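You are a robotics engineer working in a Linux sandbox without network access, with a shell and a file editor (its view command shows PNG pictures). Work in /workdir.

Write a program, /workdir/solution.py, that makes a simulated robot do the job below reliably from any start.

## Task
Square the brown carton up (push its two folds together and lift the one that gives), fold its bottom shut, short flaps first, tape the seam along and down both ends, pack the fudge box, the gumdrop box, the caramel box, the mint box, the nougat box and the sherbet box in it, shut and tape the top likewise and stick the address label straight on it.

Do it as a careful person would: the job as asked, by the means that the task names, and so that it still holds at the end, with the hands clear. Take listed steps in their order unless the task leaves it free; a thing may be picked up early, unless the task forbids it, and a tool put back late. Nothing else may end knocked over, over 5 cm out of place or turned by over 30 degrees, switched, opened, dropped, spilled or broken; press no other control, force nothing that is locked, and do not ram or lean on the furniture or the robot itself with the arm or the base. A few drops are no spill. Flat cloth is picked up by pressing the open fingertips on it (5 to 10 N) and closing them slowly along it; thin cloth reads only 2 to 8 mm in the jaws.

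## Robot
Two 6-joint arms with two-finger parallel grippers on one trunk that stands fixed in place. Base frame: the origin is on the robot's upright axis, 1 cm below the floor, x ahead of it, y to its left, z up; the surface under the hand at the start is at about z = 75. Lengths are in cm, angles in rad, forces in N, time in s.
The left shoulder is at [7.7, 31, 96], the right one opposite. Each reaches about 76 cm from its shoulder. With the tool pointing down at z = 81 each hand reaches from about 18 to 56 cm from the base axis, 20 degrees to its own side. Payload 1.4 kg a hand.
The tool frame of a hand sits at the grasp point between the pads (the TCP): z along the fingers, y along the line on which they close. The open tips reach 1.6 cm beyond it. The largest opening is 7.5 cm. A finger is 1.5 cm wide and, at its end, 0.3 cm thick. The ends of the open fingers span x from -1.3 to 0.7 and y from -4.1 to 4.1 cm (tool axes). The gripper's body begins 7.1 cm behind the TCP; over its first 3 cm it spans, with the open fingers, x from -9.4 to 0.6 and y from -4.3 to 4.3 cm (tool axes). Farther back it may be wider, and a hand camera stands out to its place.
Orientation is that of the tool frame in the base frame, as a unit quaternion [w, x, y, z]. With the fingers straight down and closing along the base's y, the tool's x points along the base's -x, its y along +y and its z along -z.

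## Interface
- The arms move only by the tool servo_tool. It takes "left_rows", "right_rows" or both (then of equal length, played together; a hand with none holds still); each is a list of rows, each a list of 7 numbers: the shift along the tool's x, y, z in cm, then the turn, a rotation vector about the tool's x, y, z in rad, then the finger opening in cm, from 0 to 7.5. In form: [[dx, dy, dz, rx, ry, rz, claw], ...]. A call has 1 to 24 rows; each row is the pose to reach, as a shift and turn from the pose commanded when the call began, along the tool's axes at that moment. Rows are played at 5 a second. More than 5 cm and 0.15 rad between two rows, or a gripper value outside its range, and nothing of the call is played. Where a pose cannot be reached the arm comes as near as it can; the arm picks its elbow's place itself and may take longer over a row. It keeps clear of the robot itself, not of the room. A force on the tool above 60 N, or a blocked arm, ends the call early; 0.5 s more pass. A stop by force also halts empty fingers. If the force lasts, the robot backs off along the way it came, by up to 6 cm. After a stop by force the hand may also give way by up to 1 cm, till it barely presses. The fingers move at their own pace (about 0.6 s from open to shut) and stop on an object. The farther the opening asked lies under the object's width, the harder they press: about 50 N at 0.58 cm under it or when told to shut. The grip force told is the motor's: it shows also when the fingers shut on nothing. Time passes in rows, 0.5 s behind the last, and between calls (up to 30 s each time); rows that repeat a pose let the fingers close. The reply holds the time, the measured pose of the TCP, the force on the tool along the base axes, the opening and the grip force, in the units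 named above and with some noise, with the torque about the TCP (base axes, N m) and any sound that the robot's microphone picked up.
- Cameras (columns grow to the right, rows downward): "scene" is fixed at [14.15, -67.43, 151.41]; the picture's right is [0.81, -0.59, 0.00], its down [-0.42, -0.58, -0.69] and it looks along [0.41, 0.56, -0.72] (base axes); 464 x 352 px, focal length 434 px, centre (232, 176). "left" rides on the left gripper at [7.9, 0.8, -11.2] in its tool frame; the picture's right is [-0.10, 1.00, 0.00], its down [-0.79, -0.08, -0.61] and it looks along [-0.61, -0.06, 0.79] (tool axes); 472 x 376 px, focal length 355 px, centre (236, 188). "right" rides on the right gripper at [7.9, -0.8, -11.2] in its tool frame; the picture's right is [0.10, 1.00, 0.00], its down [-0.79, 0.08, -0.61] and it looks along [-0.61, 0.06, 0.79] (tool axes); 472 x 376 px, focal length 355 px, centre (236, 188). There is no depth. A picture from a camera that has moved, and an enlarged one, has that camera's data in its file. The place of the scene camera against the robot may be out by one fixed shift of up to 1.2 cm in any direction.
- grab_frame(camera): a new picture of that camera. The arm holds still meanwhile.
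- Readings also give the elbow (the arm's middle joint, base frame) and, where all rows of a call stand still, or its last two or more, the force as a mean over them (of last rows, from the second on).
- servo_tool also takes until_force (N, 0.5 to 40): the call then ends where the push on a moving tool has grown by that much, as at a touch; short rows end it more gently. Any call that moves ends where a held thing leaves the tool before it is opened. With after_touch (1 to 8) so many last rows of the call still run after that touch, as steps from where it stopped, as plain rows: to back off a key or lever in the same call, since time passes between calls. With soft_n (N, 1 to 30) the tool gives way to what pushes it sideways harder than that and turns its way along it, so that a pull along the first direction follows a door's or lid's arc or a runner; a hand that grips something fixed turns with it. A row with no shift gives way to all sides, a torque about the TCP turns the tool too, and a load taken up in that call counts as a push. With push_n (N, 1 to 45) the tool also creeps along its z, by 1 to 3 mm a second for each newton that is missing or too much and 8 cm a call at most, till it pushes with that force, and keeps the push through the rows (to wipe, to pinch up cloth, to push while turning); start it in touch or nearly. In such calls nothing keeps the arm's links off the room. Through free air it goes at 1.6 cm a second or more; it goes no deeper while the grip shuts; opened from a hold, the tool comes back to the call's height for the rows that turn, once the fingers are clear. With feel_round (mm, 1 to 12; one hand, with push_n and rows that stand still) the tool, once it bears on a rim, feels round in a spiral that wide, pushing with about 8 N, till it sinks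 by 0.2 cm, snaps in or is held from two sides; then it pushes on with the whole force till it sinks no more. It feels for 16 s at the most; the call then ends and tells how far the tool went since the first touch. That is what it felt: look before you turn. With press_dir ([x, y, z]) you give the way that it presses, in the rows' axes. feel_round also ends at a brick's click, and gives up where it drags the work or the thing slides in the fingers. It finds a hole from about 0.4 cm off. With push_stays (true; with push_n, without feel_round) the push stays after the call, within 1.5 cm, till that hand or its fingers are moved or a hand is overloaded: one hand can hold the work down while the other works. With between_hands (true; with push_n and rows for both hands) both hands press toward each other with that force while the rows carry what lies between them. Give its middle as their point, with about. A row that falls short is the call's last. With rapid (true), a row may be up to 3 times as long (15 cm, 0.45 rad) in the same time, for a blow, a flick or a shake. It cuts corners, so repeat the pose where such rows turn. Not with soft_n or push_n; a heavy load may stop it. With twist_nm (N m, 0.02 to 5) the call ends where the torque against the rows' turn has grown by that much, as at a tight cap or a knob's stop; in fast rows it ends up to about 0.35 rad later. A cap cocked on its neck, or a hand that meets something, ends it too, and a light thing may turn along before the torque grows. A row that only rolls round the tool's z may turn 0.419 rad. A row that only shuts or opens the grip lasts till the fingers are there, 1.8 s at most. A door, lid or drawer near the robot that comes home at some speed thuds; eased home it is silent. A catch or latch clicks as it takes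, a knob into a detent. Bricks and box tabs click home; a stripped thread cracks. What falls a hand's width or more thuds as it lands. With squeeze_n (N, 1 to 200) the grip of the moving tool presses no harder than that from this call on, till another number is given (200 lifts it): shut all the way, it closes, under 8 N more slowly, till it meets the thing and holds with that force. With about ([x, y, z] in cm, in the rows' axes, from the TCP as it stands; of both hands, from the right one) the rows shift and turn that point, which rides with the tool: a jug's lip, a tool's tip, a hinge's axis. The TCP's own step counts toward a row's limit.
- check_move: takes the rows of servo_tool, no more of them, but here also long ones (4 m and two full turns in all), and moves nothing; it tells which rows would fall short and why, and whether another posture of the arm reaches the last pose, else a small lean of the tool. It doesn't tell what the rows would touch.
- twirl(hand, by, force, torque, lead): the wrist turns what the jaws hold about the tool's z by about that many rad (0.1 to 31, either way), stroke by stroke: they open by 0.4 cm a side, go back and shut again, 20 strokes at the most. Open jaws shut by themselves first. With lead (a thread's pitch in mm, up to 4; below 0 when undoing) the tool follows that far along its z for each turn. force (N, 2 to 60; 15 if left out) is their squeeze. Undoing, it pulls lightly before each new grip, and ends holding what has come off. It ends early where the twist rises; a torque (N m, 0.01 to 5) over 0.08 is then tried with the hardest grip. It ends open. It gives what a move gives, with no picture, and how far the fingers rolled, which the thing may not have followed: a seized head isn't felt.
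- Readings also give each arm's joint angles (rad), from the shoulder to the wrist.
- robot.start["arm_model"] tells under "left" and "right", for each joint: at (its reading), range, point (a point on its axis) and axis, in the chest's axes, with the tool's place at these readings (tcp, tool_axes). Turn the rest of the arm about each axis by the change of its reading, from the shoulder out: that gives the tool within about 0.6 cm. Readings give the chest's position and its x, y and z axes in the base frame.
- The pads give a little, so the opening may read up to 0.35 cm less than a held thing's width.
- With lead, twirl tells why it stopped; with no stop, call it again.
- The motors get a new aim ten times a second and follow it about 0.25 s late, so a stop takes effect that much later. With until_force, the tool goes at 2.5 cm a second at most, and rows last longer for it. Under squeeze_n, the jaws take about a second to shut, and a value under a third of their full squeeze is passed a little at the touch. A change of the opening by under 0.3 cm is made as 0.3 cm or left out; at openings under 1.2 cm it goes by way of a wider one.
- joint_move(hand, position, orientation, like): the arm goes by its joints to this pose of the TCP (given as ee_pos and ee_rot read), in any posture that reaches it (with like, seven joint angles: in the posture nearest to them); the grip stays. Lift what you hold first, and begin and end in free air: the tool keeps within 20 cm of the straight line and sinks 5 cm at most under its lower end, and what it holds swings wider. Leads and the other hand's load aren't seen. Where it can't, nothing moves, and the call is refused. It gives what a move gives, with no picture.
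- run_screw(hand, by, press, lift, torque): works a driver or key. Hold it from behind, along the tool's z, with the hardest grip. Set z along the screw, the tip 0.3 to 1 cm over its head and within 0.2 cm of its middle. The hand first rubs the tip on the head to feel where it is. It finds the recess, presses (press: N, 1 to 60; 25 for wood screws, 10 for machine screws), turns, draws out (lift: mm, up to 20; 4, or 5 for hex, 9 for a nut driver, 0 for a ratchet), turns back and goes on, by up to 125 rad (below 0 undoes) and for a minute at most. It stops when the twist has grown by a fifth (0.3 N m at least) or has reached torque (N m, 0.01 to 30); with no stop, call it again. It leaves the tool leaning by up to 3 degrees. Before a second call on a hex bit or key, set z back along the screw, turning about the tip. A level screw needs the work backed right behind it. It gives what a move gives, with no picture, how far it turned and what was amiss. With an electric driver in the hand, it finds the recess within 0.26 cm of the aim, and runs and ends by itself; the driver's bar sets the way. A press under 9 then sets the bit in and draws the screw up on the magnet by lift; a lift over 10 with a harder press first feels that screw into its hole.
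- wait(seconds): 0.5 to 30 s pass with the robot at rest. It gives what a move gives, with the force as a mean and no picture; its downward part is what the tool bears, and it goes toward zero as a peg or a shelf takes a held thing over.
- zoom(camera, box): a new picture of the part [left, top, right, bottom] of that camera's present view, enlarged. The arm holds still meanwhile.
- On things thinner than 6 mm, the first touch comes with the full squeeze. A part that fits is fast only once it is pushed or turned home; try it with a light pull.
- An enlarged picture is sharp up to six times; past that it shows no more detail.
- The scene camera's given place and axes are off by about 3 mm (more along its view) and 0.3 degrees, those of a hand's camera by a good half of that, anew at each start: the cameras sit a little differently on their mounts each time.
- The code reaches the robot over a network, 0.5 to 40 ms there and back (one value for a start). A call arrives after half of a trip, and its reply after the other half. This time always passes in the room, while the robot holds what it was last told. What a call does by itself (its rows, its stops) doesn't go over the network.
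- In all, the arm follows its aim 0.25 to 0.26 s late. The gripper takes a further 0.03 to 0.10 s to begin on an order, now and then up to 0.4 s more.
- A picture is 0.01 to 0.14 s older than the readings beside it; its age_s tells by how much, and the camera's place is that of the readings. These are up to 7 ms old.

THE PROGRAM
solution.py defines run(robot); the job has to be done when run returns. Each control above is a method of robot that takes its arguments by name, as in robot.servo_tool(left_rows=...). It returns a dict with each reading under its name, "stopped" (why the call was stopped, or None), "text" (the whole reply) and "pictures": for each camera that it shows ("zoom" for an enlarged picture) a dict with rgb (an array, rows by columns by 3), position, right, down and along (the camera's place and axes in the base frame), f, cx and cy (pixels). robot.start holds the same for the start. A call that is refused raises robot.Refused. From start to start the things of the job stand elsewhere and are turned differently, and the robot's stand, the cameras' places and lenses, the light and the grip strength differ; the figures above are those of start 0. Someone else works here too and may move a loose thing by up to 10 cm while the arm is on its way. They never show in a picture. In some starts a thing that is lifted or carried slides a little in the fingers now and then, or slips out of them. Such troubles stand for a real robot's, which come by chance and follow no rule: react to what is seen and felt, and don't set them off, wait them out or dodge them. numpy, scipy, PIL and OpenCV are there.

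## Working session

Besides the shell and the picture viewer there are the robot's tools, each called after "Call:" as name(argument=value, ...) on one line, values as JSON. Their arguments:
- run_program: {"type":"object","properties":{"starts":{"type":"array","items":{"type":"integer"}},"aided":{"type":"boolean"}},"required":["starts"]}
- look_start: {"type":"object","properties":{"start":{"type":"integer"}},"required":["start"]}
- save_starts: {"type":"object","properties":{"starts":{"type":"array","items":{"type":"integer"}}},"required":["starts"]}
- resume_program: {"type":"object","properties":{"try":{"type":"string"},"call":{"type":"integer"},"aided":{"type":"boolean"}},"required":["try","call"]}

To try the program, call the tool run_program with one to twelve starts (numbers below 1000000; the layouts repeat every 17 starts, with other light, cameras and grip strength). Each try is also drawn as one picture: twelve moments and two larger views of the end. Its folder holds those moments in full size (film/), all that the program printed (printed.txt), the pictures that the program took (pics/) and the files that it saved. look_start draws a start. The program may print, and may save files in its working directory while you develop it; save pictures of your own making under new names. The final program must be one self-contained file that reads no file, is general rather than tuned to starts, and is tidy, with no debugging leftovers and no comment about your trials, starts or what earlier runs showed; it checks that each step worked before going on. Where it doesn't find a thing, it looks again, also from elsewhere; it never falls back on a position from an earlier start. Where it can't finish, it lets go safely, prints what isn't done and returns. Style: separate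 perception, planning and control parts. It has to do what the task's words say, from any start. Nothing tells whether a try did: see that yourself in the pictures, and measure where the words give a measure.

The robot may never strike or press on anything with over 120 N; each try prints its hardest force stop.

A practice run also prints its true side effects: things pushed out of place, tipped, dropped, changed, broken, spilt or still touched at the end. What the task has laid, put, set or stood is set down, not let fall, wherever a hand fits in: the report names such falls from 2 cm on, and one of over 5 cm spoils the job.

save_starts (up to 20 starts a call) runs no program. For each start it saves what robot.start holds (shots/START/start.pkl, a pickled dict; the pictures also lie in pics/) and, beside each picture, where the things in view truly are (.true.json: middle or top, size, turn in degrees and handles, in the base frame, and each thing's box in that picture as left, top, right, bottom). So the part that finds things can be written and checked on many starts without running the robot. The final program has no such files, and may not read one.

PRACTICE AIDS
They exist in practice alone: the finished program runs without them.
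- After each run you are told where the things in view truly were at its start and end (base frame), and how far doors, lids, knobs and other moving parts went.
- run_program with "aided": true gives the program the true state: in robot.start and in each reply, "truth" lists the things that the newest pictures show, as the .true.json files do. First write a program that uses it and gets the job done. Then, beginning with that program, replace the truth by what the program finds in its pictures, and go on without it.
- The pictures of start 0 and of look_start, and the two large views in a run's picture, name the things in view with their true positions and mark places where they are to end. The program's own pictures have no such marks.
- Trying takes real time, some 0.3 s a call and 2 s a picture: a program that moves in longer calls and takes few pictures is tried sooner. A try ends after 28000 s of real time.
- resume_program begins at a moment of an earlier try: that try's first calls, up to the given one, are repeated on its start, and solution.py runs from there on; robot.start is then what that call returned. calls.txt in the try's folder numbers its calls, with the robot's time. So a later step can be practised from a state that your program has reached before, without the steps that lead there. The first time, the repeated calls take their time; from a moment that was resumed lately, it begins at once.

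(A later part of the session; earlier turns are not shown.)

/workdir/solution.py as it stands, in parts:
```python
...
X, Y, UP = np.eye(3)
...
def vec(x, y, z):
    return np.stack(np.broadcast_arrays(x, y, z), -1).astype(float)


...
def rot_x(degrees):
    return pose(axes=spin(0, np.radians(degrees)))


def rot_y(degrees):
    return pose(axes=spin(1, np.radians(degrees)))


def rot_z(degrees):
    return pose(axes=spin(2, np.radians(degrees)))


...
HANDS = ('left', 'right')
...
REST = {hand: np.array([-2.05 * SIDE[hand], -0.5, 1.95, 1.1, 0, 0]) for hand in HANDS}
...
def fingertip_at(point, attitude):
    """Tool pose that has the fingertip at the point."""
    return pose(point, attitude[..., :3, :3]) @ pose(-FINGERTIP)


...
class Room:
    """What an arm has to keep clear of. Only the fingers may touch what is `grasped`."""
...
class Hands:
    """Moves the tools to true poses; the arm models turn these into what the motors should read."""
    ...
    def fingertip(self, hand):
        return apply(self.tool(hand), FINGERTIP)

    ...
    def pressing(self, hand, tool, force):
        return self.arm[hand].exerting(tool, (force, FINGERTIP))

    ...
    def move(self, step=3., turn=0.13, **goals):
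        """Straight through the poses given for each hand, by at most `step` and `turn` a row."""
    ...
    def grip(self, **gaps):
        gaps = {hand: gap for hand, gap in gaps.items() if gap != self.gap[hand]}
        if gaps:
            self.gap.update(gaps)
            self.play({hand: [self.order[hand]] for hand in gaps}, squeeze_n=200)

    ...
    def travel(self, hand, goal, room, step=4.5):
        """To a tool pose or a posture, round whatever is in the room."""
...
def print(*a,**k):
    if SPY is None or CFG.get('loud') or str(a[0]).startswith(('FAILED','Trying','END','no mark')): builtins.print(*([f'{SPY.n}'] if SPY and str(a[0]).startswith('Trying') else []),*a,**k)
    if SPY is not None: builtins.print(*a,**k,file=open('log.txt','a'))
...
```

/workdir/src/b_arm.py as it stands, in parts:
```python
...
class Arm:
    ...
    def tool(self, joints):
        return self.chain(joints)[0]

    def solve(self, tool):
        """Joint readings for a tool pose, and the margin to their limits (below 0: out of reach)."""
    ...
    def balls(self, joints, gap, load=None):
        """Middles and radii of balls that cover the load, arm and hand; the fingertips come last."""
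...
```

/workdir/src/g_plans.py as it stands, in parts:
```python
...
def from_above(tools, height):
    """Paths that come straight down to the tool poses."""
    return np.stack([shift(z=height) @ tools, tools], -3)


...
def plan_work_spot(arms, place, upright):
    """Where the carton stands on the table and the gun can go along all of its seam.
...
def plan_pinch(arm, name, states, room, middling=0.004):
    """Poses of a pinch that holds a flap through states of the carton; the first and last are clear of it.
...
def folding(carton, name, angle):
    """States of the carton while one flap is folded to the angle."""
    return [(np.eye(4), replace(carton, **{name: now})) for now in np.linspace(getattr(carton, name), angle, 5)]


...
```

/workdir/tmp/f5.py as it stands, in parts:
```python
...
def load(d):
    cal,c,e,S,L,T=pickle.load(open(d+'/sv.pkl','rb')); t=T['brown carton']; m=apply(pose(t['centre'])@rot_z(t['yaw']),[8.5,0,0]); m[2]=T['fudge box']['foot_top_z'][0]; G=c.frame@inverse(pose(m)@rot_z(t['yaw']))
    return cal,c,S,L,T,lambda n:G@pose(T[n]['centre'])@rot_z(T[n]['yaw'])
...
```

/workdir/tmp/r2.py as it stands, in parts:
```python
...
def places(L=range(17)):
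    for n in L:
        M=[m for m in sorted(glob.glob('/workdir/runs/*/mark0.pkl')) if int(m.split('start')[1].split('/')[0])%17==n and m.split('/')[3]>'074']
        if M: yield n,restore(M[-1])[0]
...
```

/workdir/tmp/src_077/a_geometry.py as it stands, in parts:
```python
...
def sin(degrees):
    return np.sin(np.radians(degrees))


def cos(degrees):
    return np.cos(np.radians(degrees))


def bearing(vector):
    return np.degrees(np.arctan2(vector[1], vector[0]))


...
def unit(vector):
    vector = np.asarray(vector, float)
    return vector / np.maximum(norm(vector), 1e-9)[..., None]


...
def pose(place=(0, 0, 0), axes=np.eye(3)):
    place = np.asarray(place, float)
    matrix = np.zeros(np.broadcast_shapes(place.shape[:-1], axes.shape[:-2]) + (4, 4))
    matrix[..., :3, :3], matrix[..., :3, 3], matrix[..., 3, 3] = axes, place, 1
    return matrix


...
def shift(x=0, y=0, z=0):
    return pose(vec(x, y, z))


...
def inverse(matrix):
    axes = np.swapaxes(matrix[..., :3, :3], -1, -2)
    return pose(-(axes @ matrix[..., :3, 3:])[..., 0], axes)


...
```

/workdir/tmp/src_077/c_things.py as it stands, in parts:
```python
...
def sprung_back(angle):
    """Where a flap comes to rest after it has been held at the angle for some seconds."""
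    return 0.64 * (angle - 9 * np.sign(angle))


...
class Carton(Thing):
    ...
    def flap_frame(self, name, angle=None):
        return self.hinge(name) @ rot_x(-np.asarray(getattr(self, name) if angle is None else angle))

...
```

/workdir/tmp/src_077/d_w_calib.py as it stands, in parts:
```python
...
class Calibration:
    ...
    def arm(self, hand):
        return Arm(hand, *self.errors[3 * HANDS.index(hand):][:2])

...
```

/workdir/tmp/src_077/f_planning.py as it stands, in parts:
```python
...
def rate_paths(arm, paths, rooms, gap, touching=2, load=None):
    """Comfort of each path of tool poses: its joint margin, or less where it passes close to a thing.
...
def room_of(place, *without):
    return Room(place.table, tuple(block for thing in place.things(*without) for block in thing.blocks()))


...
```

```bash
cd /workdir && cat build
cat > tmp/e_fric.py <<'E'

def run(robot):
    import builtins
    h=Hands(robot); z=[t for t in robot.start['truth'] if t['name']=='brown carton'][0]['foot_top_z'][0]; room=Room(z+1)
    for k in HANDS: h.travel(k,REST[k],Room(84))
    p=vec(30,-32,z); az=0
    for gap,pitch,roll,spin_ in [(0,0,0,0),(0,4,0,0),(0,10,0,0),(0,20,0,0),(0,35,0,0),(0,50,0,0),(0,-4,0,0),(0,-10,0,0),(0,-20,0,0),(0,-35,0,90),(0,-50,0,90),(0,0,5,0),(0,0,12,0),(0,0,25,0),(0,0,45,0),(0,20,20,0),(0,-20,20,0),(4,0,0,0),(4,20,0,0),(4,-20,0,0),(4,0,10,0)]:
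        A=rot_z(spin_)@rot_x(roll)@rot_y(180-pitch); q=p+[8*(pitch>30),0,0]
        T=lambda y,up=0:fingertip_at(q+[0,y,up],A)
        try:
            h.grip(right=gap); h.travel('right',T(0,4),room)
            h.move(right=[T(0),h.pressing('right',T(0),-12*UP),h.pressing('right',T(6),-12*UP)],step=1.2); a=np.array(h.reading['right_contact_force']); ya=h.fingertip('right')-q
            h.move(right=h.pressing('right',T(-6),-12*UP),step=1.2); b=np.array(h.reading['right_contact_force']); yb=h.fingertip('right')-q
            h.move(right=[T(-3),T(0,4)],step=1.5)
            builtins.print(gap,pitch,roll,'N',a[2],b[2],'Fy',a[1],b[1],'slid %.1f of 12'%(ya[1]-yb[1]),'z %.2f'%((ya[2]+yb[2])/2))
        except Trouble as e: builtins.print(gap,pitch,roll,e)
E
./build; cat tmp/e_fric.py >> solution.py; python - <<'E'
import json,glob
for s in range(17):
    T={t['name']:t for f in glob.glob(f'/workdir/shots/{s}/pics/*.true.json') for t in (lambda j:j if isinstance(j,list) else j.get('things',j))(json.load(open(f)))}
    print(s,T.get('brown carton',{}).get('centre'),T.get('red tape gun',{}).get('centre'),T.get('address label',{}).get('centre'))
E
```

```text
#!/bin/bash
# ./build [final | extra files]
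cd /workdir
if [ "$1" = final ]; then cat src/[a-y]_*.py > solution.py; else cat src/[a-z]_*.py "$@" > solution.py; fi
echo "$@" > tmp/extras; python3 -m py_compile solution.py
0 [47.1, -13.5, 75.1] None [63.0, -40.9, 82.5]
1 [46.5, -4.1, 74.3] [44.2, -52.7, 77.0] [61.4, -41.0, 81.7]
2 [34.9, -5.5, 74.8] None [54.3, -30.1, 82.1]
3 [49.7, 18.0, 75.0] None [69.7, -22.1, 82.3]
4 [40.3, -9.7, 74.9] None [56.9, -45.9, 82.2]
5 [40.7, -2.2, 73.2] None [59.1, -38.4, 80.5]
6 [45.2, -4.4, 74.2] None [64.1, -36.0, 81.5]
7 [28.9, -15.3, 74.8] None [49.4, -45.4, 82.2]
8 [37.6, -18.5, 75.0] None [58.2, -50.6, 82.4]
9 [47.4, -7.9, 73.6] None [70.2, -36.0, 81.0]
10 [49.7, -12.1, 75.1] None [70.2, -50.8, 82.5]
11 [30.4, -11.6, 74.4] None [45.9, -48.3, 81.7]
12 [34.1, -14.7, 74.4] None [48.0, -51.9, 81.7]
13 [40.6, -4.5, 73.3] None [55.5, -41.4, 80.6]
14 None None [68.4, -37.6, 82.0]
15 [33.2, 3.5, 74.8] None [59.9, -27.1, 82.1]
16 [40.2, -1.2, 73.9] None [65.3, -45.4, 81.3]
```

```bash
cd /workdir && python - <<'E'
s=open('tmp/e_fric.py').read()
s=s.replace("p=vec(30,-32,z); az=0","p=vec(39,-21,z+.6); h.grip(left=0); L=fingertip_at(vec(38,4,z+.6),rot_z(-40)@rot_y(160)); h.travel('left',shift(z=5)@L,room); h.move(left=h.pressing('left',L,-25*UP),step=1)").replace("q=p+[8*(pitch>30),0,0]","q=p")
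open('tmp/e_fric.py','w').write(s)
E
./build tmp/e_fric.py
```

```text
(no output)
```

Call:
run_program(starts=[13], aided=true)

```text
start 13: the program ran to its end; ended at 212 s after 94 calls; force stops 0; side effects: parcel left bottom is still touched; picture: runs/079_start13/film.png
truly, at the start (base frame, cm): brown carton middle [40.6, -4.5, 73.3], turned -95.0 degrees; fudge box middle [58.2, 24.9, 74.7], turned 73.0 degrees; brown carton inside top [36.2, -4.1, 81.9], turned -95.0 degrees; gumdrop box middle [30.4, 27.7, 74.4], turned 48.0 degrees; caramel box middle [35.7, 16.3, 74.6], turned -63.0 degrees; mint box middle [46.1, 28.1, 74.2], turned 93.0 degrees; nougat box middle [65.1, 12.2, 74.4], turned 136.0 degrees; sherbet box middle [58.8, -7.6, 74.5], turned -169.0 degrees; address label middle [55.5, -41.4, 80.6], turned -95.0 degrees; brown carton left bottom flap middle [32.0, -0.2, 74.0], turned to 0.0 degrees (shut 90.0, open 0.0); brown carton left wall middle [40.9, -1.0, 74.0], turned to 2.0 degrees (shut 90.0, open 0.0); brown carton front bottom flap middle [31.3, -3.7, 73.3], turned to 0.0 degrees (shut 90.0, open 0.0); brown carton back bottom flap middle [29.8, -20.6, 74.2], turned to 0.0 degrees (shut 90.0, open 0.0); brown carton left top flap middle [49.9, -1.7, 74.0], turned to 0.0 degrees (shut 90.0, open 0.0); brown carton right bottom flap middle [29.9, -24.1, 73.6], turned to -0.0 degrees (shut 90.0, open 0.0); brown carton back wall middle [39.2, -21.4, 74.2], turned to 178.0 degrees (shut 90.0, open 0.0)
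truly, at the end (base frame, cm): brown carton middle [41.7, -6.9, 73.3], turned -94.0 degrees; fudge box middle [58.2, 24.9, 74.7], turned 73.0 degrees; brown carton inside top [37.3, -6.6, 81.9], turned -94.0 degrees; gumdrop box middle [30.4, 27.7, 74.4], turned 48.0 degrees; caramel box middle [35.7, 16.3, 74.6], turned -63.0 degrees; mint box middle [46.1, 28.1, 74.2], turned 93.0 degrees; nougat box middle [65.1, 12.2, 74.4], turned 136.0 degrees; sherbet box middle [58.8, -7.6, 74.5], turned -169.0 degrees; address label middle [55.5, -41.4, 80.6], turned -95.0 degrees; brown carton back wall middle [40.5, -23.9, 74.3], turned to 178.0 degrees (shut 90.0, open 0.0); brown carton left bottom flap middle [33.0, -2.8, 73.9], turned to 0.2 degrees (shut 90.0, open 0.0); brown carton right wall middle [40.3, -27.4, 73.6], turned to 2.0 degrees (shut 90.0, open 0.0); brown carton back bottom flap middle [31.2, -23.2, 74.2], turned to 0.0 degrees (shut 90.0, open 0.0); brown carton right bottom flap middle [31.3, -26.7, 73.6], turned to -0.0 degrees (shut 90.0, open 0.0); brown carton left wall middle [42.0, -3.4, 73.9], turned to 2.0 degrees (shut 90.0, open 0.0); brown carton front bottom flap middle [32.4, -6.3, 73.3], turned to 0.0 degrees (shut 90.0, open 0.0)
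truly, parts that move: brown carton left bottom flap turns from 90 (shut) to 0 (open) degrees: 0 at the start, 0 to 0.2 on the way, 0.2 at the end; brown carton left wall turns from 90 (shut) to 0 (open) degrees: 2 at the start, 2 to 2.1 on the way, 2 at the end; brown carton front bottom flap turns from 90 (shut) to 0 (open) degrees: 0 at the start, 0 to 0 on the way, 0 at the end; brown carton back bottom flap turns from 90 (shut) to 0 (open) degrees: 0 at the start, 0 to 0 on the way, 0 at the end; brown carton left top flap turns from 90 (shut) to 0 (open) degrees: 0 at the start, 0 to 0 on the way, 0 at the end; brown carton right bottom flap turns from 90 (shut) to 0 (open) degrees: -0 at the start, -0 to -0 on the way, -0 at the end; brown carton back wall turns from 90 (shut) to 0 (open) degrees: 178 at the start, 178 to 178 on the way, 178 at the end; brown carton right wall turns from 90 (shut) to 0 (open) degrees: 2 at the start, 2 to 2 on the way, 2 at the end
0 0 0 N 13.9 9.3 Fy -10.9 8.8 slid 1.5 of 12 z 0.56
0 4 0 N 15.8 10.8 Fy -10.0 10.0 slid 1.1 of 12 z 0.58
0 10 0 N 16.0 10.8 Fy -10.5 11.1 slid 1.0 of 12 z 0.69
0 20 0 N 19.6 10.0 Fy -9.8 11.2 slid 1.1 of 12 z 0.81
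0 35 0 N 24.4 12.2 Fy -9.1 11.1 slid 1.1 of 12 z 0.99
0 50 0 N 13.5 12.3 Fy -1.8 0.9 slid 12.4 of 12 z 1.07
0 -4 0 N 10.9 11.1 Fy -9.9 10.7 slid 1.1 of 12 z 0.55
0 -10 0 N 13.9 10.7 Fy -9.6 10.9 slid 1.1 of 12 z 0.59
0 -20 0 N 14.2 12.5 Fy -11.0 10.8 slid 1.1 of 12 z 0.64
0 -35 0 N 13.4 28.6 Fy -6.3 20.5 slid 3.0 of 12 z 0.58
0 -50 0 N 2.3 0.1 Fy -4.0 0.3 slid 10.7 of 12 z 5.26
0 0 5 N 14.4 9.0 Fy -10.4 9.0 slid 1.8 of 12 z 0.55
0 0 12 N 21.0 8.2 Fy -10.9 8.2 slid 2.2 of 12 z 0.55
0 0 25 N 26.1 7.7 Fy -14.3 8.0 slid 3.2 of 12 z 0.54
0 0 45 N 28.6 10.7 Fy -23.9 6.7 slid 4.9 of 12 z 0.55
0 20 20 N 34.1 7.6 Fy -15.0 8.0 slid 3.0 of 12 z 0.63
0 -20 20 N 18.9 9.0 Fy -12.4 9.0 slid 1.8 of 12 z 0.67
4 0 0 N 17.6 15.1 Fy -12.0 11.5 slid 1.2 of 12 z 0.92
4 20 0 N 22.4 18.0 Fy -11.2 10.9 slid 1.3 of 12 z 1.24
4 -20 0 N 16.5 13.6 Fy -11.8 10.8 slid 1.2 of 12 z 0.92
4 0 10 N 18.7 12.0 Fy -12.1 12.1 slid 1.5 of 12 z 0.90
```

```bash
cd /workdir && cat > tmp/e_fric.py <<'E'

def run(robot):
    import builtins
    h=Hands(robot); z=[t for t in robot.start['truth'] if t['name']=='brown carton'][0]['foot_top_z'][0]; room=Room(z+1); arm=h.arm['right']
    for k in HANDS: h.travel(k,REST[k],Room(84))
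    q=vec(39,-23,z+.9); h.grip(left=0,right=0); L=fingertip_at(vec(38,4,z+.6),rot_z(-40)@rot_y(160)); h.travel('left',shift(z=5)@L,room); h.move(left=h.pressing('left',L,-25*UP),step=1)
    for phi in (0,20,45,70,90,110,135,160,180):
        lo,hi,out=24,80,[]
        for _ in range(4):
            t=(lo+hi)/2; n=vec(sin(t)*cos(phi),sin(t)*sin(phi),cos(t)); R=pose(axes=Rotation.align_vectors([-UP],[n])[0].as_matrix()); A=rot_z(np.arange(0,360,5))@R
            c=rate_paths(arm,from_above(fingertip_at(q,A),4),replace(Room(z),balls=h.balls('left')),0,8)
            if not np.isfinite(c.max()): out.append(f'{t:.0f}:x'); hi=t; continue
            A=A[c.argmax()]; w=unit(np.cross(A[:3,2],UP)); T=lambda y,up=0:fingertip_at(q+y*w+up*UP,A); F=-10*UP
            try:
                h.travel('right',T(0,4),Room(z))
                h.move(right=[T(0),h.pressing('right',T(0),F/2),h.pressing('right',T(0),F),h.pressing('right',T(2),F)],step=1.2); a=h.reading['right_contact_force'][2]; ya=h.fingertip('right'); m=-UP@h.tool('right')[:3,:3]
                h.move(right=h.pressing('right',T(-2),F),step=1.2); yb=h.fingertip('right')
                h.move(right=[T(0),T(0,4)],step=1.5); s=(ya-yb)@w
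                out.append(f'{np.degrees(np.arccos(m[2])):.0f}/{bearing(m):.0f}: s{s:.1f} N{a:.0f} z{ya[2]-q[2]:.2f}')
                if s>2: hi=t
                else: lo=t
            except Trouble as e: out.append(str(e)[:20])
        builtins.print(phi,*out,sep=' | ')
E
./build tmp/e_fric.py
```

```text
(no output)
```

Call:
run_program(starts=[13,30], aided=true)

```text
start 13: the program ran to its end; ended at 172 s after 104 calls; force stops 0; side effects: parcel left bottom is still touched; parcel label is still touched; picture: runs/080_start13/film.png
truly, at the start (base frame, cm): brown carton middle [40.6, -4.5, 73.3], turned -95.0 degrees; fudge box middle [58.2, 24.9, 74.7], turned 73.0 degrees; brown carton inside top [36.2, -4.1, 81.9], turned -95.0 degrees; gumdrop box middle [30.4, 27.7, 74.4], turned 48.0 degrees; caramel box middle [35.7, 16.3, 74.6], turned -63.0 degrees; mint box middle [46.1, 28.1, 74.2], turned 93.0 degrees; nougat box middle [65.1, 12.2, 74.4], turned 136.0 degrees; sherbet box middle [58.8, -7.6, 74.5], turned -169.0 degrees; address label middle [55.5, -41.4, 80.6], turned -95.0 degrees; brown carton left bottom flap middle [32.0, -0.2, 74.0], turned to 0.0 degrees (shut 90.0, open 0.0); brown carton left wall middle [40.9, -1.0, 74.0], turned to 2.0 degrees (shut 90.0, open 0.0); brown carton front bottom flap middle [31.3, -3.7, 73.3], turned to 0.0 degrees (shut 90.0, open 0.0); brown carton back bottom flap middle [29.8, -20.6, 74.2], turned to 0.0 degrees (shut 90.0, open 0.0); brown carton left top flap middle [49.9, -1.7, 74.0], turned to 0.0 degrees (shut 90.0, open 0.0); brown carton right bottom flap middle [29.9, -24.1, 73.6], turned to -0.0 degrees (shut 90.0, open 0.0); brown carton back wall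 middle [39.2, -21.4, 74.2], turned to 178.0 degrees (shut 90.0, open 0.0)
truly, at the end (base frame, cm): brown carton middle [40.9, -4.4, 73.3], turned -94.0 degrees; fudge box middle [58.2, 24.9, 74.7], turned 73.0 degrees; brown carton inside top [36.4, -4.1, 81.9], turned -94.0 degrees; gumdrop box middle [30.4, 27.7, 74.4], turned 48.0 degrees; caramel box middle [35.7, 16.3, 74.6], turned -63.0 degrees; mint box middle [46.1, 28.1, 74.2], turned 93.0 degrees; nougat box middle [65.1, 12.2, 74.4], turned 136.0 degrees; sherbet box middle [58.8, -7.6, 74.5], turned -169.0 degrees; address label middle [55.5, -41.4, 80.6], turned -95.0 degrees; brown carton right wall middle [39.4, -24.9, 73.6], turned to 2.0 degrees (shut 90.0, open 0.0); brown carton back wall middle [39.7, -21.4, 74.2], turned to 178.0 degrees (shut 90.0, open 0.0); brown carton left bottom flap middle [32.1, -0.3, 73.9], turned to 0.3 degrees (shut 90.0, open 0.0); brown carton left wall middle [41.1, -0.9, 73.9], turned to 2.0 degrees (shut 90.0, open 0.0); brown carton right bottom flap middle [30.5, -24.2, 73.6], turned to -0.1 degrees (shut 90.0, open 0.0); brown carton front bottom flap middle [31.5, -3.8, 73.3], turned to -0.0 degrees (shut 90.0, open 0.0); brown carton back bottom flap middle [30.3, -20.7, 74.2], turned to 0.4 degrees (shut 90.0, open 0.0)
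truly, parts that move: brown carton left bottom flap turns from 90 (shut) to 0 (open) degrees: 0 at the start, 0 to 0.3 on the way, 0.3 at the end; brown carton left wall turns from 90 (shut) to 0 (open) degrees: 2 at the start, 2 to 2.1 on the way, 2 at the end; brown carton front bottom flap turns from 90 (shut) to 0 (open) degrees: 0 at the start, 0 to 0 on the way, -0 at the end; brown carton back bottom flap turns from 90 (shut) to 0 (open) degrees: 0 at the start, 0 to 0.5 on the way, 0.4 at the end; brown carton left top flap turns from 90 (shut) to 0 (open) degrees: 0 at the start, 0 to 0 on the way, 0 at the end; brown carton right bottom flap turns from 90 (shut) to 0 (open) degrees: -0 at the start, -0.1 to -0 on the way, -0.1 at the end; brown carton back wall turns from 90 (shut) to 0 (open) degrees: 178 at the start, 178 to 178 on the way, 178 at the end; brown carton right wall turns from 90 (shut) to 0 (open) degrees: 2 at the start, 2 to 2 on the way, 2 at the end
0 | 54/0: s4.0 N12 z0.88 | 39/-5: s0.5 N22 z0.77 | 47/2: s4.1 N11 z0.80 | 42/-5: s0.6 N25 z0.81
20 | 53/22: s2.7 N14 z0.86 | 39/15: s0.6 N25 z0.75 | 47/22: s3.2 N10 z0.78 | 43/15: s0.5 N25 z0.68
45 | 54/43: s0.7 N21 z0.69 | 66:x | 61/42: s0.4 N12 z0.84 | 65/42: s0.4 N20 z0.75
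70 | 53/67: s0.3 N11 z0.56 | 67/67: s0.6 N11 z0.61 | 75/67: s0.5 N24 z1.55 | 76:x
90 | 53/87: s0.3 N10 z0.31 | 66/86: s0.7 N11 z0.34 | 73:x | 70/86: s0.9 N18 z0.91
110 | 53/106: s0.2 N10 z0.35 | 66:x | a move was cut short | servo_tool was refus
135 | servo_tool was refus | servo_tool was refus | servo_tool was refus | servo_tool was refus
160 | 52:x | servo_tool was refus | servo_tool was refus | servo_tool was refus
180 | servo_tool was refus | servo_tool was refus | servo_tool was refus | servo_tool was refus

start 30: the program ran to its end; ended at 177 s after 102 calls; force stops 1, the hardest at 60 N; side effects: parcel left bottom is still touched; parcel back is still touched; picture: runs/080_start30/film.png
truly, at the start (base frame, cm): brown carton middle [40.6, -4.5, 73.3], turned -95.0 degrees; fudge box middle [58.2, 24.9, 74.7], turned 73.0 degrees; brown carton inside top [36.2, -4.1, 81.9], turned -95.0 degrees; gumdrop box middle [30.4, 27.7, 74.4], turned 48.0 degrees; caramel box middle [35.7, 16.3, 74.6], turned -63.0 degrees; mint box middle [46.1, 28.1, 74.2], turned 93.0 degrees; nougat box middle [65.1, 12.2, 74.4], turned 136.0 degrees; sherbet box middle [58.8, -7.6, 74.5], turned -169.0 degrees; address label middle [55.5, -41.4, 80.6], turned -95.0 degrees; brown carton back bottom flap middle [29.8, -20.6, 74.2], turned to 0.0 degrees (shut 90.0, open 0.0); brown carton front bottom flap middle [31.3, -3.7, 73.3], turned to 0.0 degrees (shut 90.0, open 0.0); brown carton back wall middle [39.2, -21.4, 74.2], turned to 178.0 degrees (shut 90.0, open 0.0); brown carton left bottom flap middle [32.0, -0.2, 74.0], turned to 0.0 degrees (shut 90.0, open 0.0); brown carton right bottom flap middle [29.9, -24.1, 73.6], turned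 to -0.0 degrees (shut 90.0, open 0.0); brown carton left wall middle [40.9, -1.0, 74.0], turned to 2.0 degrees (shut 90.0, open 0.0); brown carton right wall middle [38.9, -24.9, 73.6], turned to 2.0 degrees (shut 90.0, open 0.0)
truly, at the end (base frame, cm): brown carton middle [40.8, -4.3, 73.3], turned -93.0 degrees; fudge box middle [58.2, 24.9, 74.7], turned 73.0 degrees; brown carton inside top [36.4, -4.1, 81.9], turned -93.0 degrees; gumdrop box middle [30.4, 27.7, 74.4], turned 48.0 degrees; caramel box middle [35.7, 16.3, 74.6], turned -63.0 degrees; mint box middle [46.1, 28.1, 74.2], turned 93.0 degrees; nougat box middle [65.1, 12.2, 74.4], turned 136.0 degrees; sherbet box middle [58.8, -7.6, 74.5], turned -169.0 degrees; address label middle [55.5, -41.4, 80.6], turned -95.0 degrees; brown carton back wall middle [39.8, -21.3, 74.2], turned to 178.0 degrees (shut 90.0, open 0.0); brown carton right wall middle [39.6, -24.8, 73.6], turned to 2.0 degrees (shut 90.0, open 0.0); brown carton left bottom flap middle [32.0, -0.3, 73.9], turned to 0.3 degrees (shut 90.0, open 0.0); brown carton back bottom flap middle [30.5, -20.7, 74.2], turned to 0.4 degrees (shut 90.0, open 0.0); brown carton right bottom flap middle [30.6, -24.3, 73.6], turned to -0.1 degrees (shut 90.0, open 0.0); brown carton left wall middle [41.0, -0.8, 74.0], turned to 2.0 degrees (shut 90.0, open 0.0); brown carton back top flap middle [49.2, -21.8, 74.2], turned to 0.0 degrees (shut 90.0, open 0.0)
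truly, parts that move: brown carton back bottom flap turns from 90 (shut) to 0 (open) degrees: 0 at the start, 0 to 0.5 on the way, 0.4 at the end; brown carton front bottom flap turns from 90 (shut) to 0 (open) degrees: 0 at the start, 0 to 0 on the way, -0 at the end; brown carton back wall turns from 90 (shut) to 0 (open) degrees: 178 at the start, 178 to 178 on the way, 178 at the end; brown carton left bottom flap turns from 90 (shut) to 0 (open) degrees: 0 at the start, 0 to 0.3 on the way, 0.3 at the end; brown carton right bottom flap turns from 90 (shut) to 0 (open) degrees: -0 at the start, -0.1 to -0 on the way, -0.1 at the end; brown carton left wall turns from 90 (shut) to 0 (open) degrees: 2 at the start, 2 to 2.1 on the way, 2 at the end; brown carton right wall turns from 90 (shut) to 0 (open) degrees: 2 at the start, 2 to 2 on the way, 2 at the end; brown carton left top flap turns from 90 (shut) to 0 (open) degrees: 0 at the start, 0 to 0 on the way, 0 at the end
0 | 54/0: s4.2 N13 z0.79 | 39/-5: s0.6 N21 z0.77 | a move was cut short | 47/2: s4.0 N12 z0.81
20 | 53/23: s2.8 N13 z0.86 | 39/15: s0.5 N23 z0.74 | 47/21: s3.3 N11 z0.80 | 43/16: s0.6 N25 z0.78
45 | 54/42: s0.8 N20 z0.74 | 66:x | 61/41: s0.4 N12 z0.90 | 66/42: s0.5 N22 z0.82
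70 | 53/67: s0.3 N13 z0.65 | 67/67: s0.6 N13 z0.65 | 74/66: s0.5 N20 z1.33 | 76:x
90 | 53/87: s0.3 N13 z0.39 | 66/86: s0.5 N11 z0.41 | 73:x | 70/86: s0.0 N17 z0.80
110 | 53/106: s0.2 N11 z0.41 | 66:x | a move was cut short | servo_tool was refus
135 | servo_tool was refus | servo_tool was refus | servo_tool was refus | servo_tool was refus
160 | 52:x | servo_tool was refus | servo_tool was refus | servo_tool was refus
180 | 51/178: s0.9 N23 z2.98 | 66:x | 59:x | 56:x
```

```bash
cd /workdir && export PYTHONPATH=$PYTHONPATH:. OMP_NUM_THREADS=1 OPENBLAS_NUM_THREADS=1
./build; cat > tmp/r3.py <<'E'
from tmp.r2 import *
for n,J in places([0,2,5,6,9,11,14,16]):
    P=J.place; out=[]
    for up in (False,True):
        spot=plan_work_spot(J.hands.arm,P,up); P.boxes={}; room=room_of(P,P.carton,P.gun)
        for name,other in (('F',dict(N=0)),('N',dict(F=52)),('N',dict(F=0)),('F',dict(N=52)),('N',dict(F=90))):
            c=replace(spot,L=90,R=90,**other); best=None
            for a in range(82,40,-4):
                try: T=plan_pinch(J.hands.arm['left'],name,[*folding(c,name,a),(np.eye(4),replace(c,**{name:sprung_back(a)+8}))],room); best=a; break
                except NoWay: pass
            L=inverse(c.flap_frame(name,best))@T[-3]; q,m=J.hands.arm['left'].solve(T[-3])
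            out.append(f'{name}{list(other.values())[0]}:{best} s{L[0,3]:.0f} sl{np.degrees(np.arcsin(L[0,2])):.0f} m{m:.2f}')
    print(n,*out,sep=' | ')
E
python tmp/r3.py
```

```text
0 | F0:78 s10 sl-80 m0.33 | N52:66 s-10 sl80 m0.46 | N0:78 s-10 sl80 m0.31 | F52:66 s10 sl-80 m0.48 | N90:78 s-10 sl80 m0.31 | F0:62 s10 sl-64 m0.28 | N52:54 s0 sl40 m0.73 | N0:62 s-2 sl72 m0.07 | F52:62 s10 sl-64 m0.30 | N90:74 s-10 sl48 m0.22
2 | F0:78 s10 sl-80 m0.15 | N52:66 s-10 sl80 m0.31 | N0:78 s-10 sl80 m0.09 | F52:66 s10 sl-80 m0.36 | N90:78 s-10 sl80 m0.09 | F0:66 s2 sl-72 m0.13 | N52:54 s0 sl40 m0.71 | N0:66 s-2 sl72 m0.03 | F52:62 s10 sl-64 m0.30 | N90:74 s-10 sl48 m0.28
5 | F0:78 s10 sl-72 m0.13 | N52:66 s-10 sl80 m0.15 | N0:78 s-10 sl72 m0.03 | F52:66 s10 sl-80 m0.20 | N90:78 s-10 sl72 m0.03 | F0:62 s10 sl-64 m0.22 | N52:54 s0 sl40 m0.74 | N0:58 s-2 sl72 m0.04 | F52:62 s10 sl-64 m0.22 | N90:74 s-10 sl40 m0.39
6 | F0:78 s10 sl-80 m0.13 | N52:66 s-10 sl80 m0.29 | N0:78 s-10 sl80 m0.08 | F52:66 s10 sl-80 m0.32 | N90:78 s-10 sl80 m0.08 | F0:62 s2 sl-72 m0.12 | N52:54 s0 sl40 m0.74 | N0:62 s-2 sl72 m0.04 | F52:62 s10 sl-64 m0.27 | N90:74 s-10 sl40 m0.41
9 | F0:78 s10 sl-80 m0.16 | N52:66 s-10 sl80 m0.28 | N0:78 s-10 sl80 m0.11 | F52:66 s10 sl-80 m0.32 | N90:78 s-10 sl80 m0.11 | F0:62 s10 sl-64 m0.09 | N52:54 s0 sl40 m0.65 | N0:62 s-2 sl72 m0.03 | F52:62 s10 sl-64 m0.15 | N90:74 s-10 sl48 m0.30
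11 | F0:78 s10 sl-80 m0.04 | N52:66 s-10 sl80 m0.22 | N0:78 s-10 sl72 m0.10 | F52:66 s10 sl-80 m0.26 | N90:78 s-10 sl72 m0.10 | F0:62 s10 sl-64 m0.21 | N52:58 s-10 sl48 m0.31 | N0:58 s-2 sl72 m0.03 | F52:62 s10 sl-64 m0.23 | N90:74 s-10 sl48 m0.14
14 | F0:78 s10 sl-80 m0.32 | N52:66 s-10 sl80 m0.45 | N0:78 s-10 sl80 m0.29 | F52:66 s10 sl-80 m0.48 | N90:78 s-10 sl80 m0.29 | F0:66 s10 sl-64 m0.16 | N52:58 s-7 sl72 m0.14 | N0:62 s-2 sl72 m0.17 | F52:62 s10 sl-64 m0.26 | N90:74 s-10 sl48 m0.44
16 | F0:78 s10 sl-80 m0.22 | N52:66 s-10 sl80 m0.35 | N0:78 s-10 sl80 m0.15 | F52:66 s10 sl-80 m0.40 | N90:78 s-10 sl80 m0.15 | F0:62 s2 sl-72 m0.20 | N52:54 s-0 sl40 m0.80 | N0:62 s-2 sl72 m0.10 | F52:62 s10 sl-64 m0.29 | N90:74 s-10 sl40 m0.48
```

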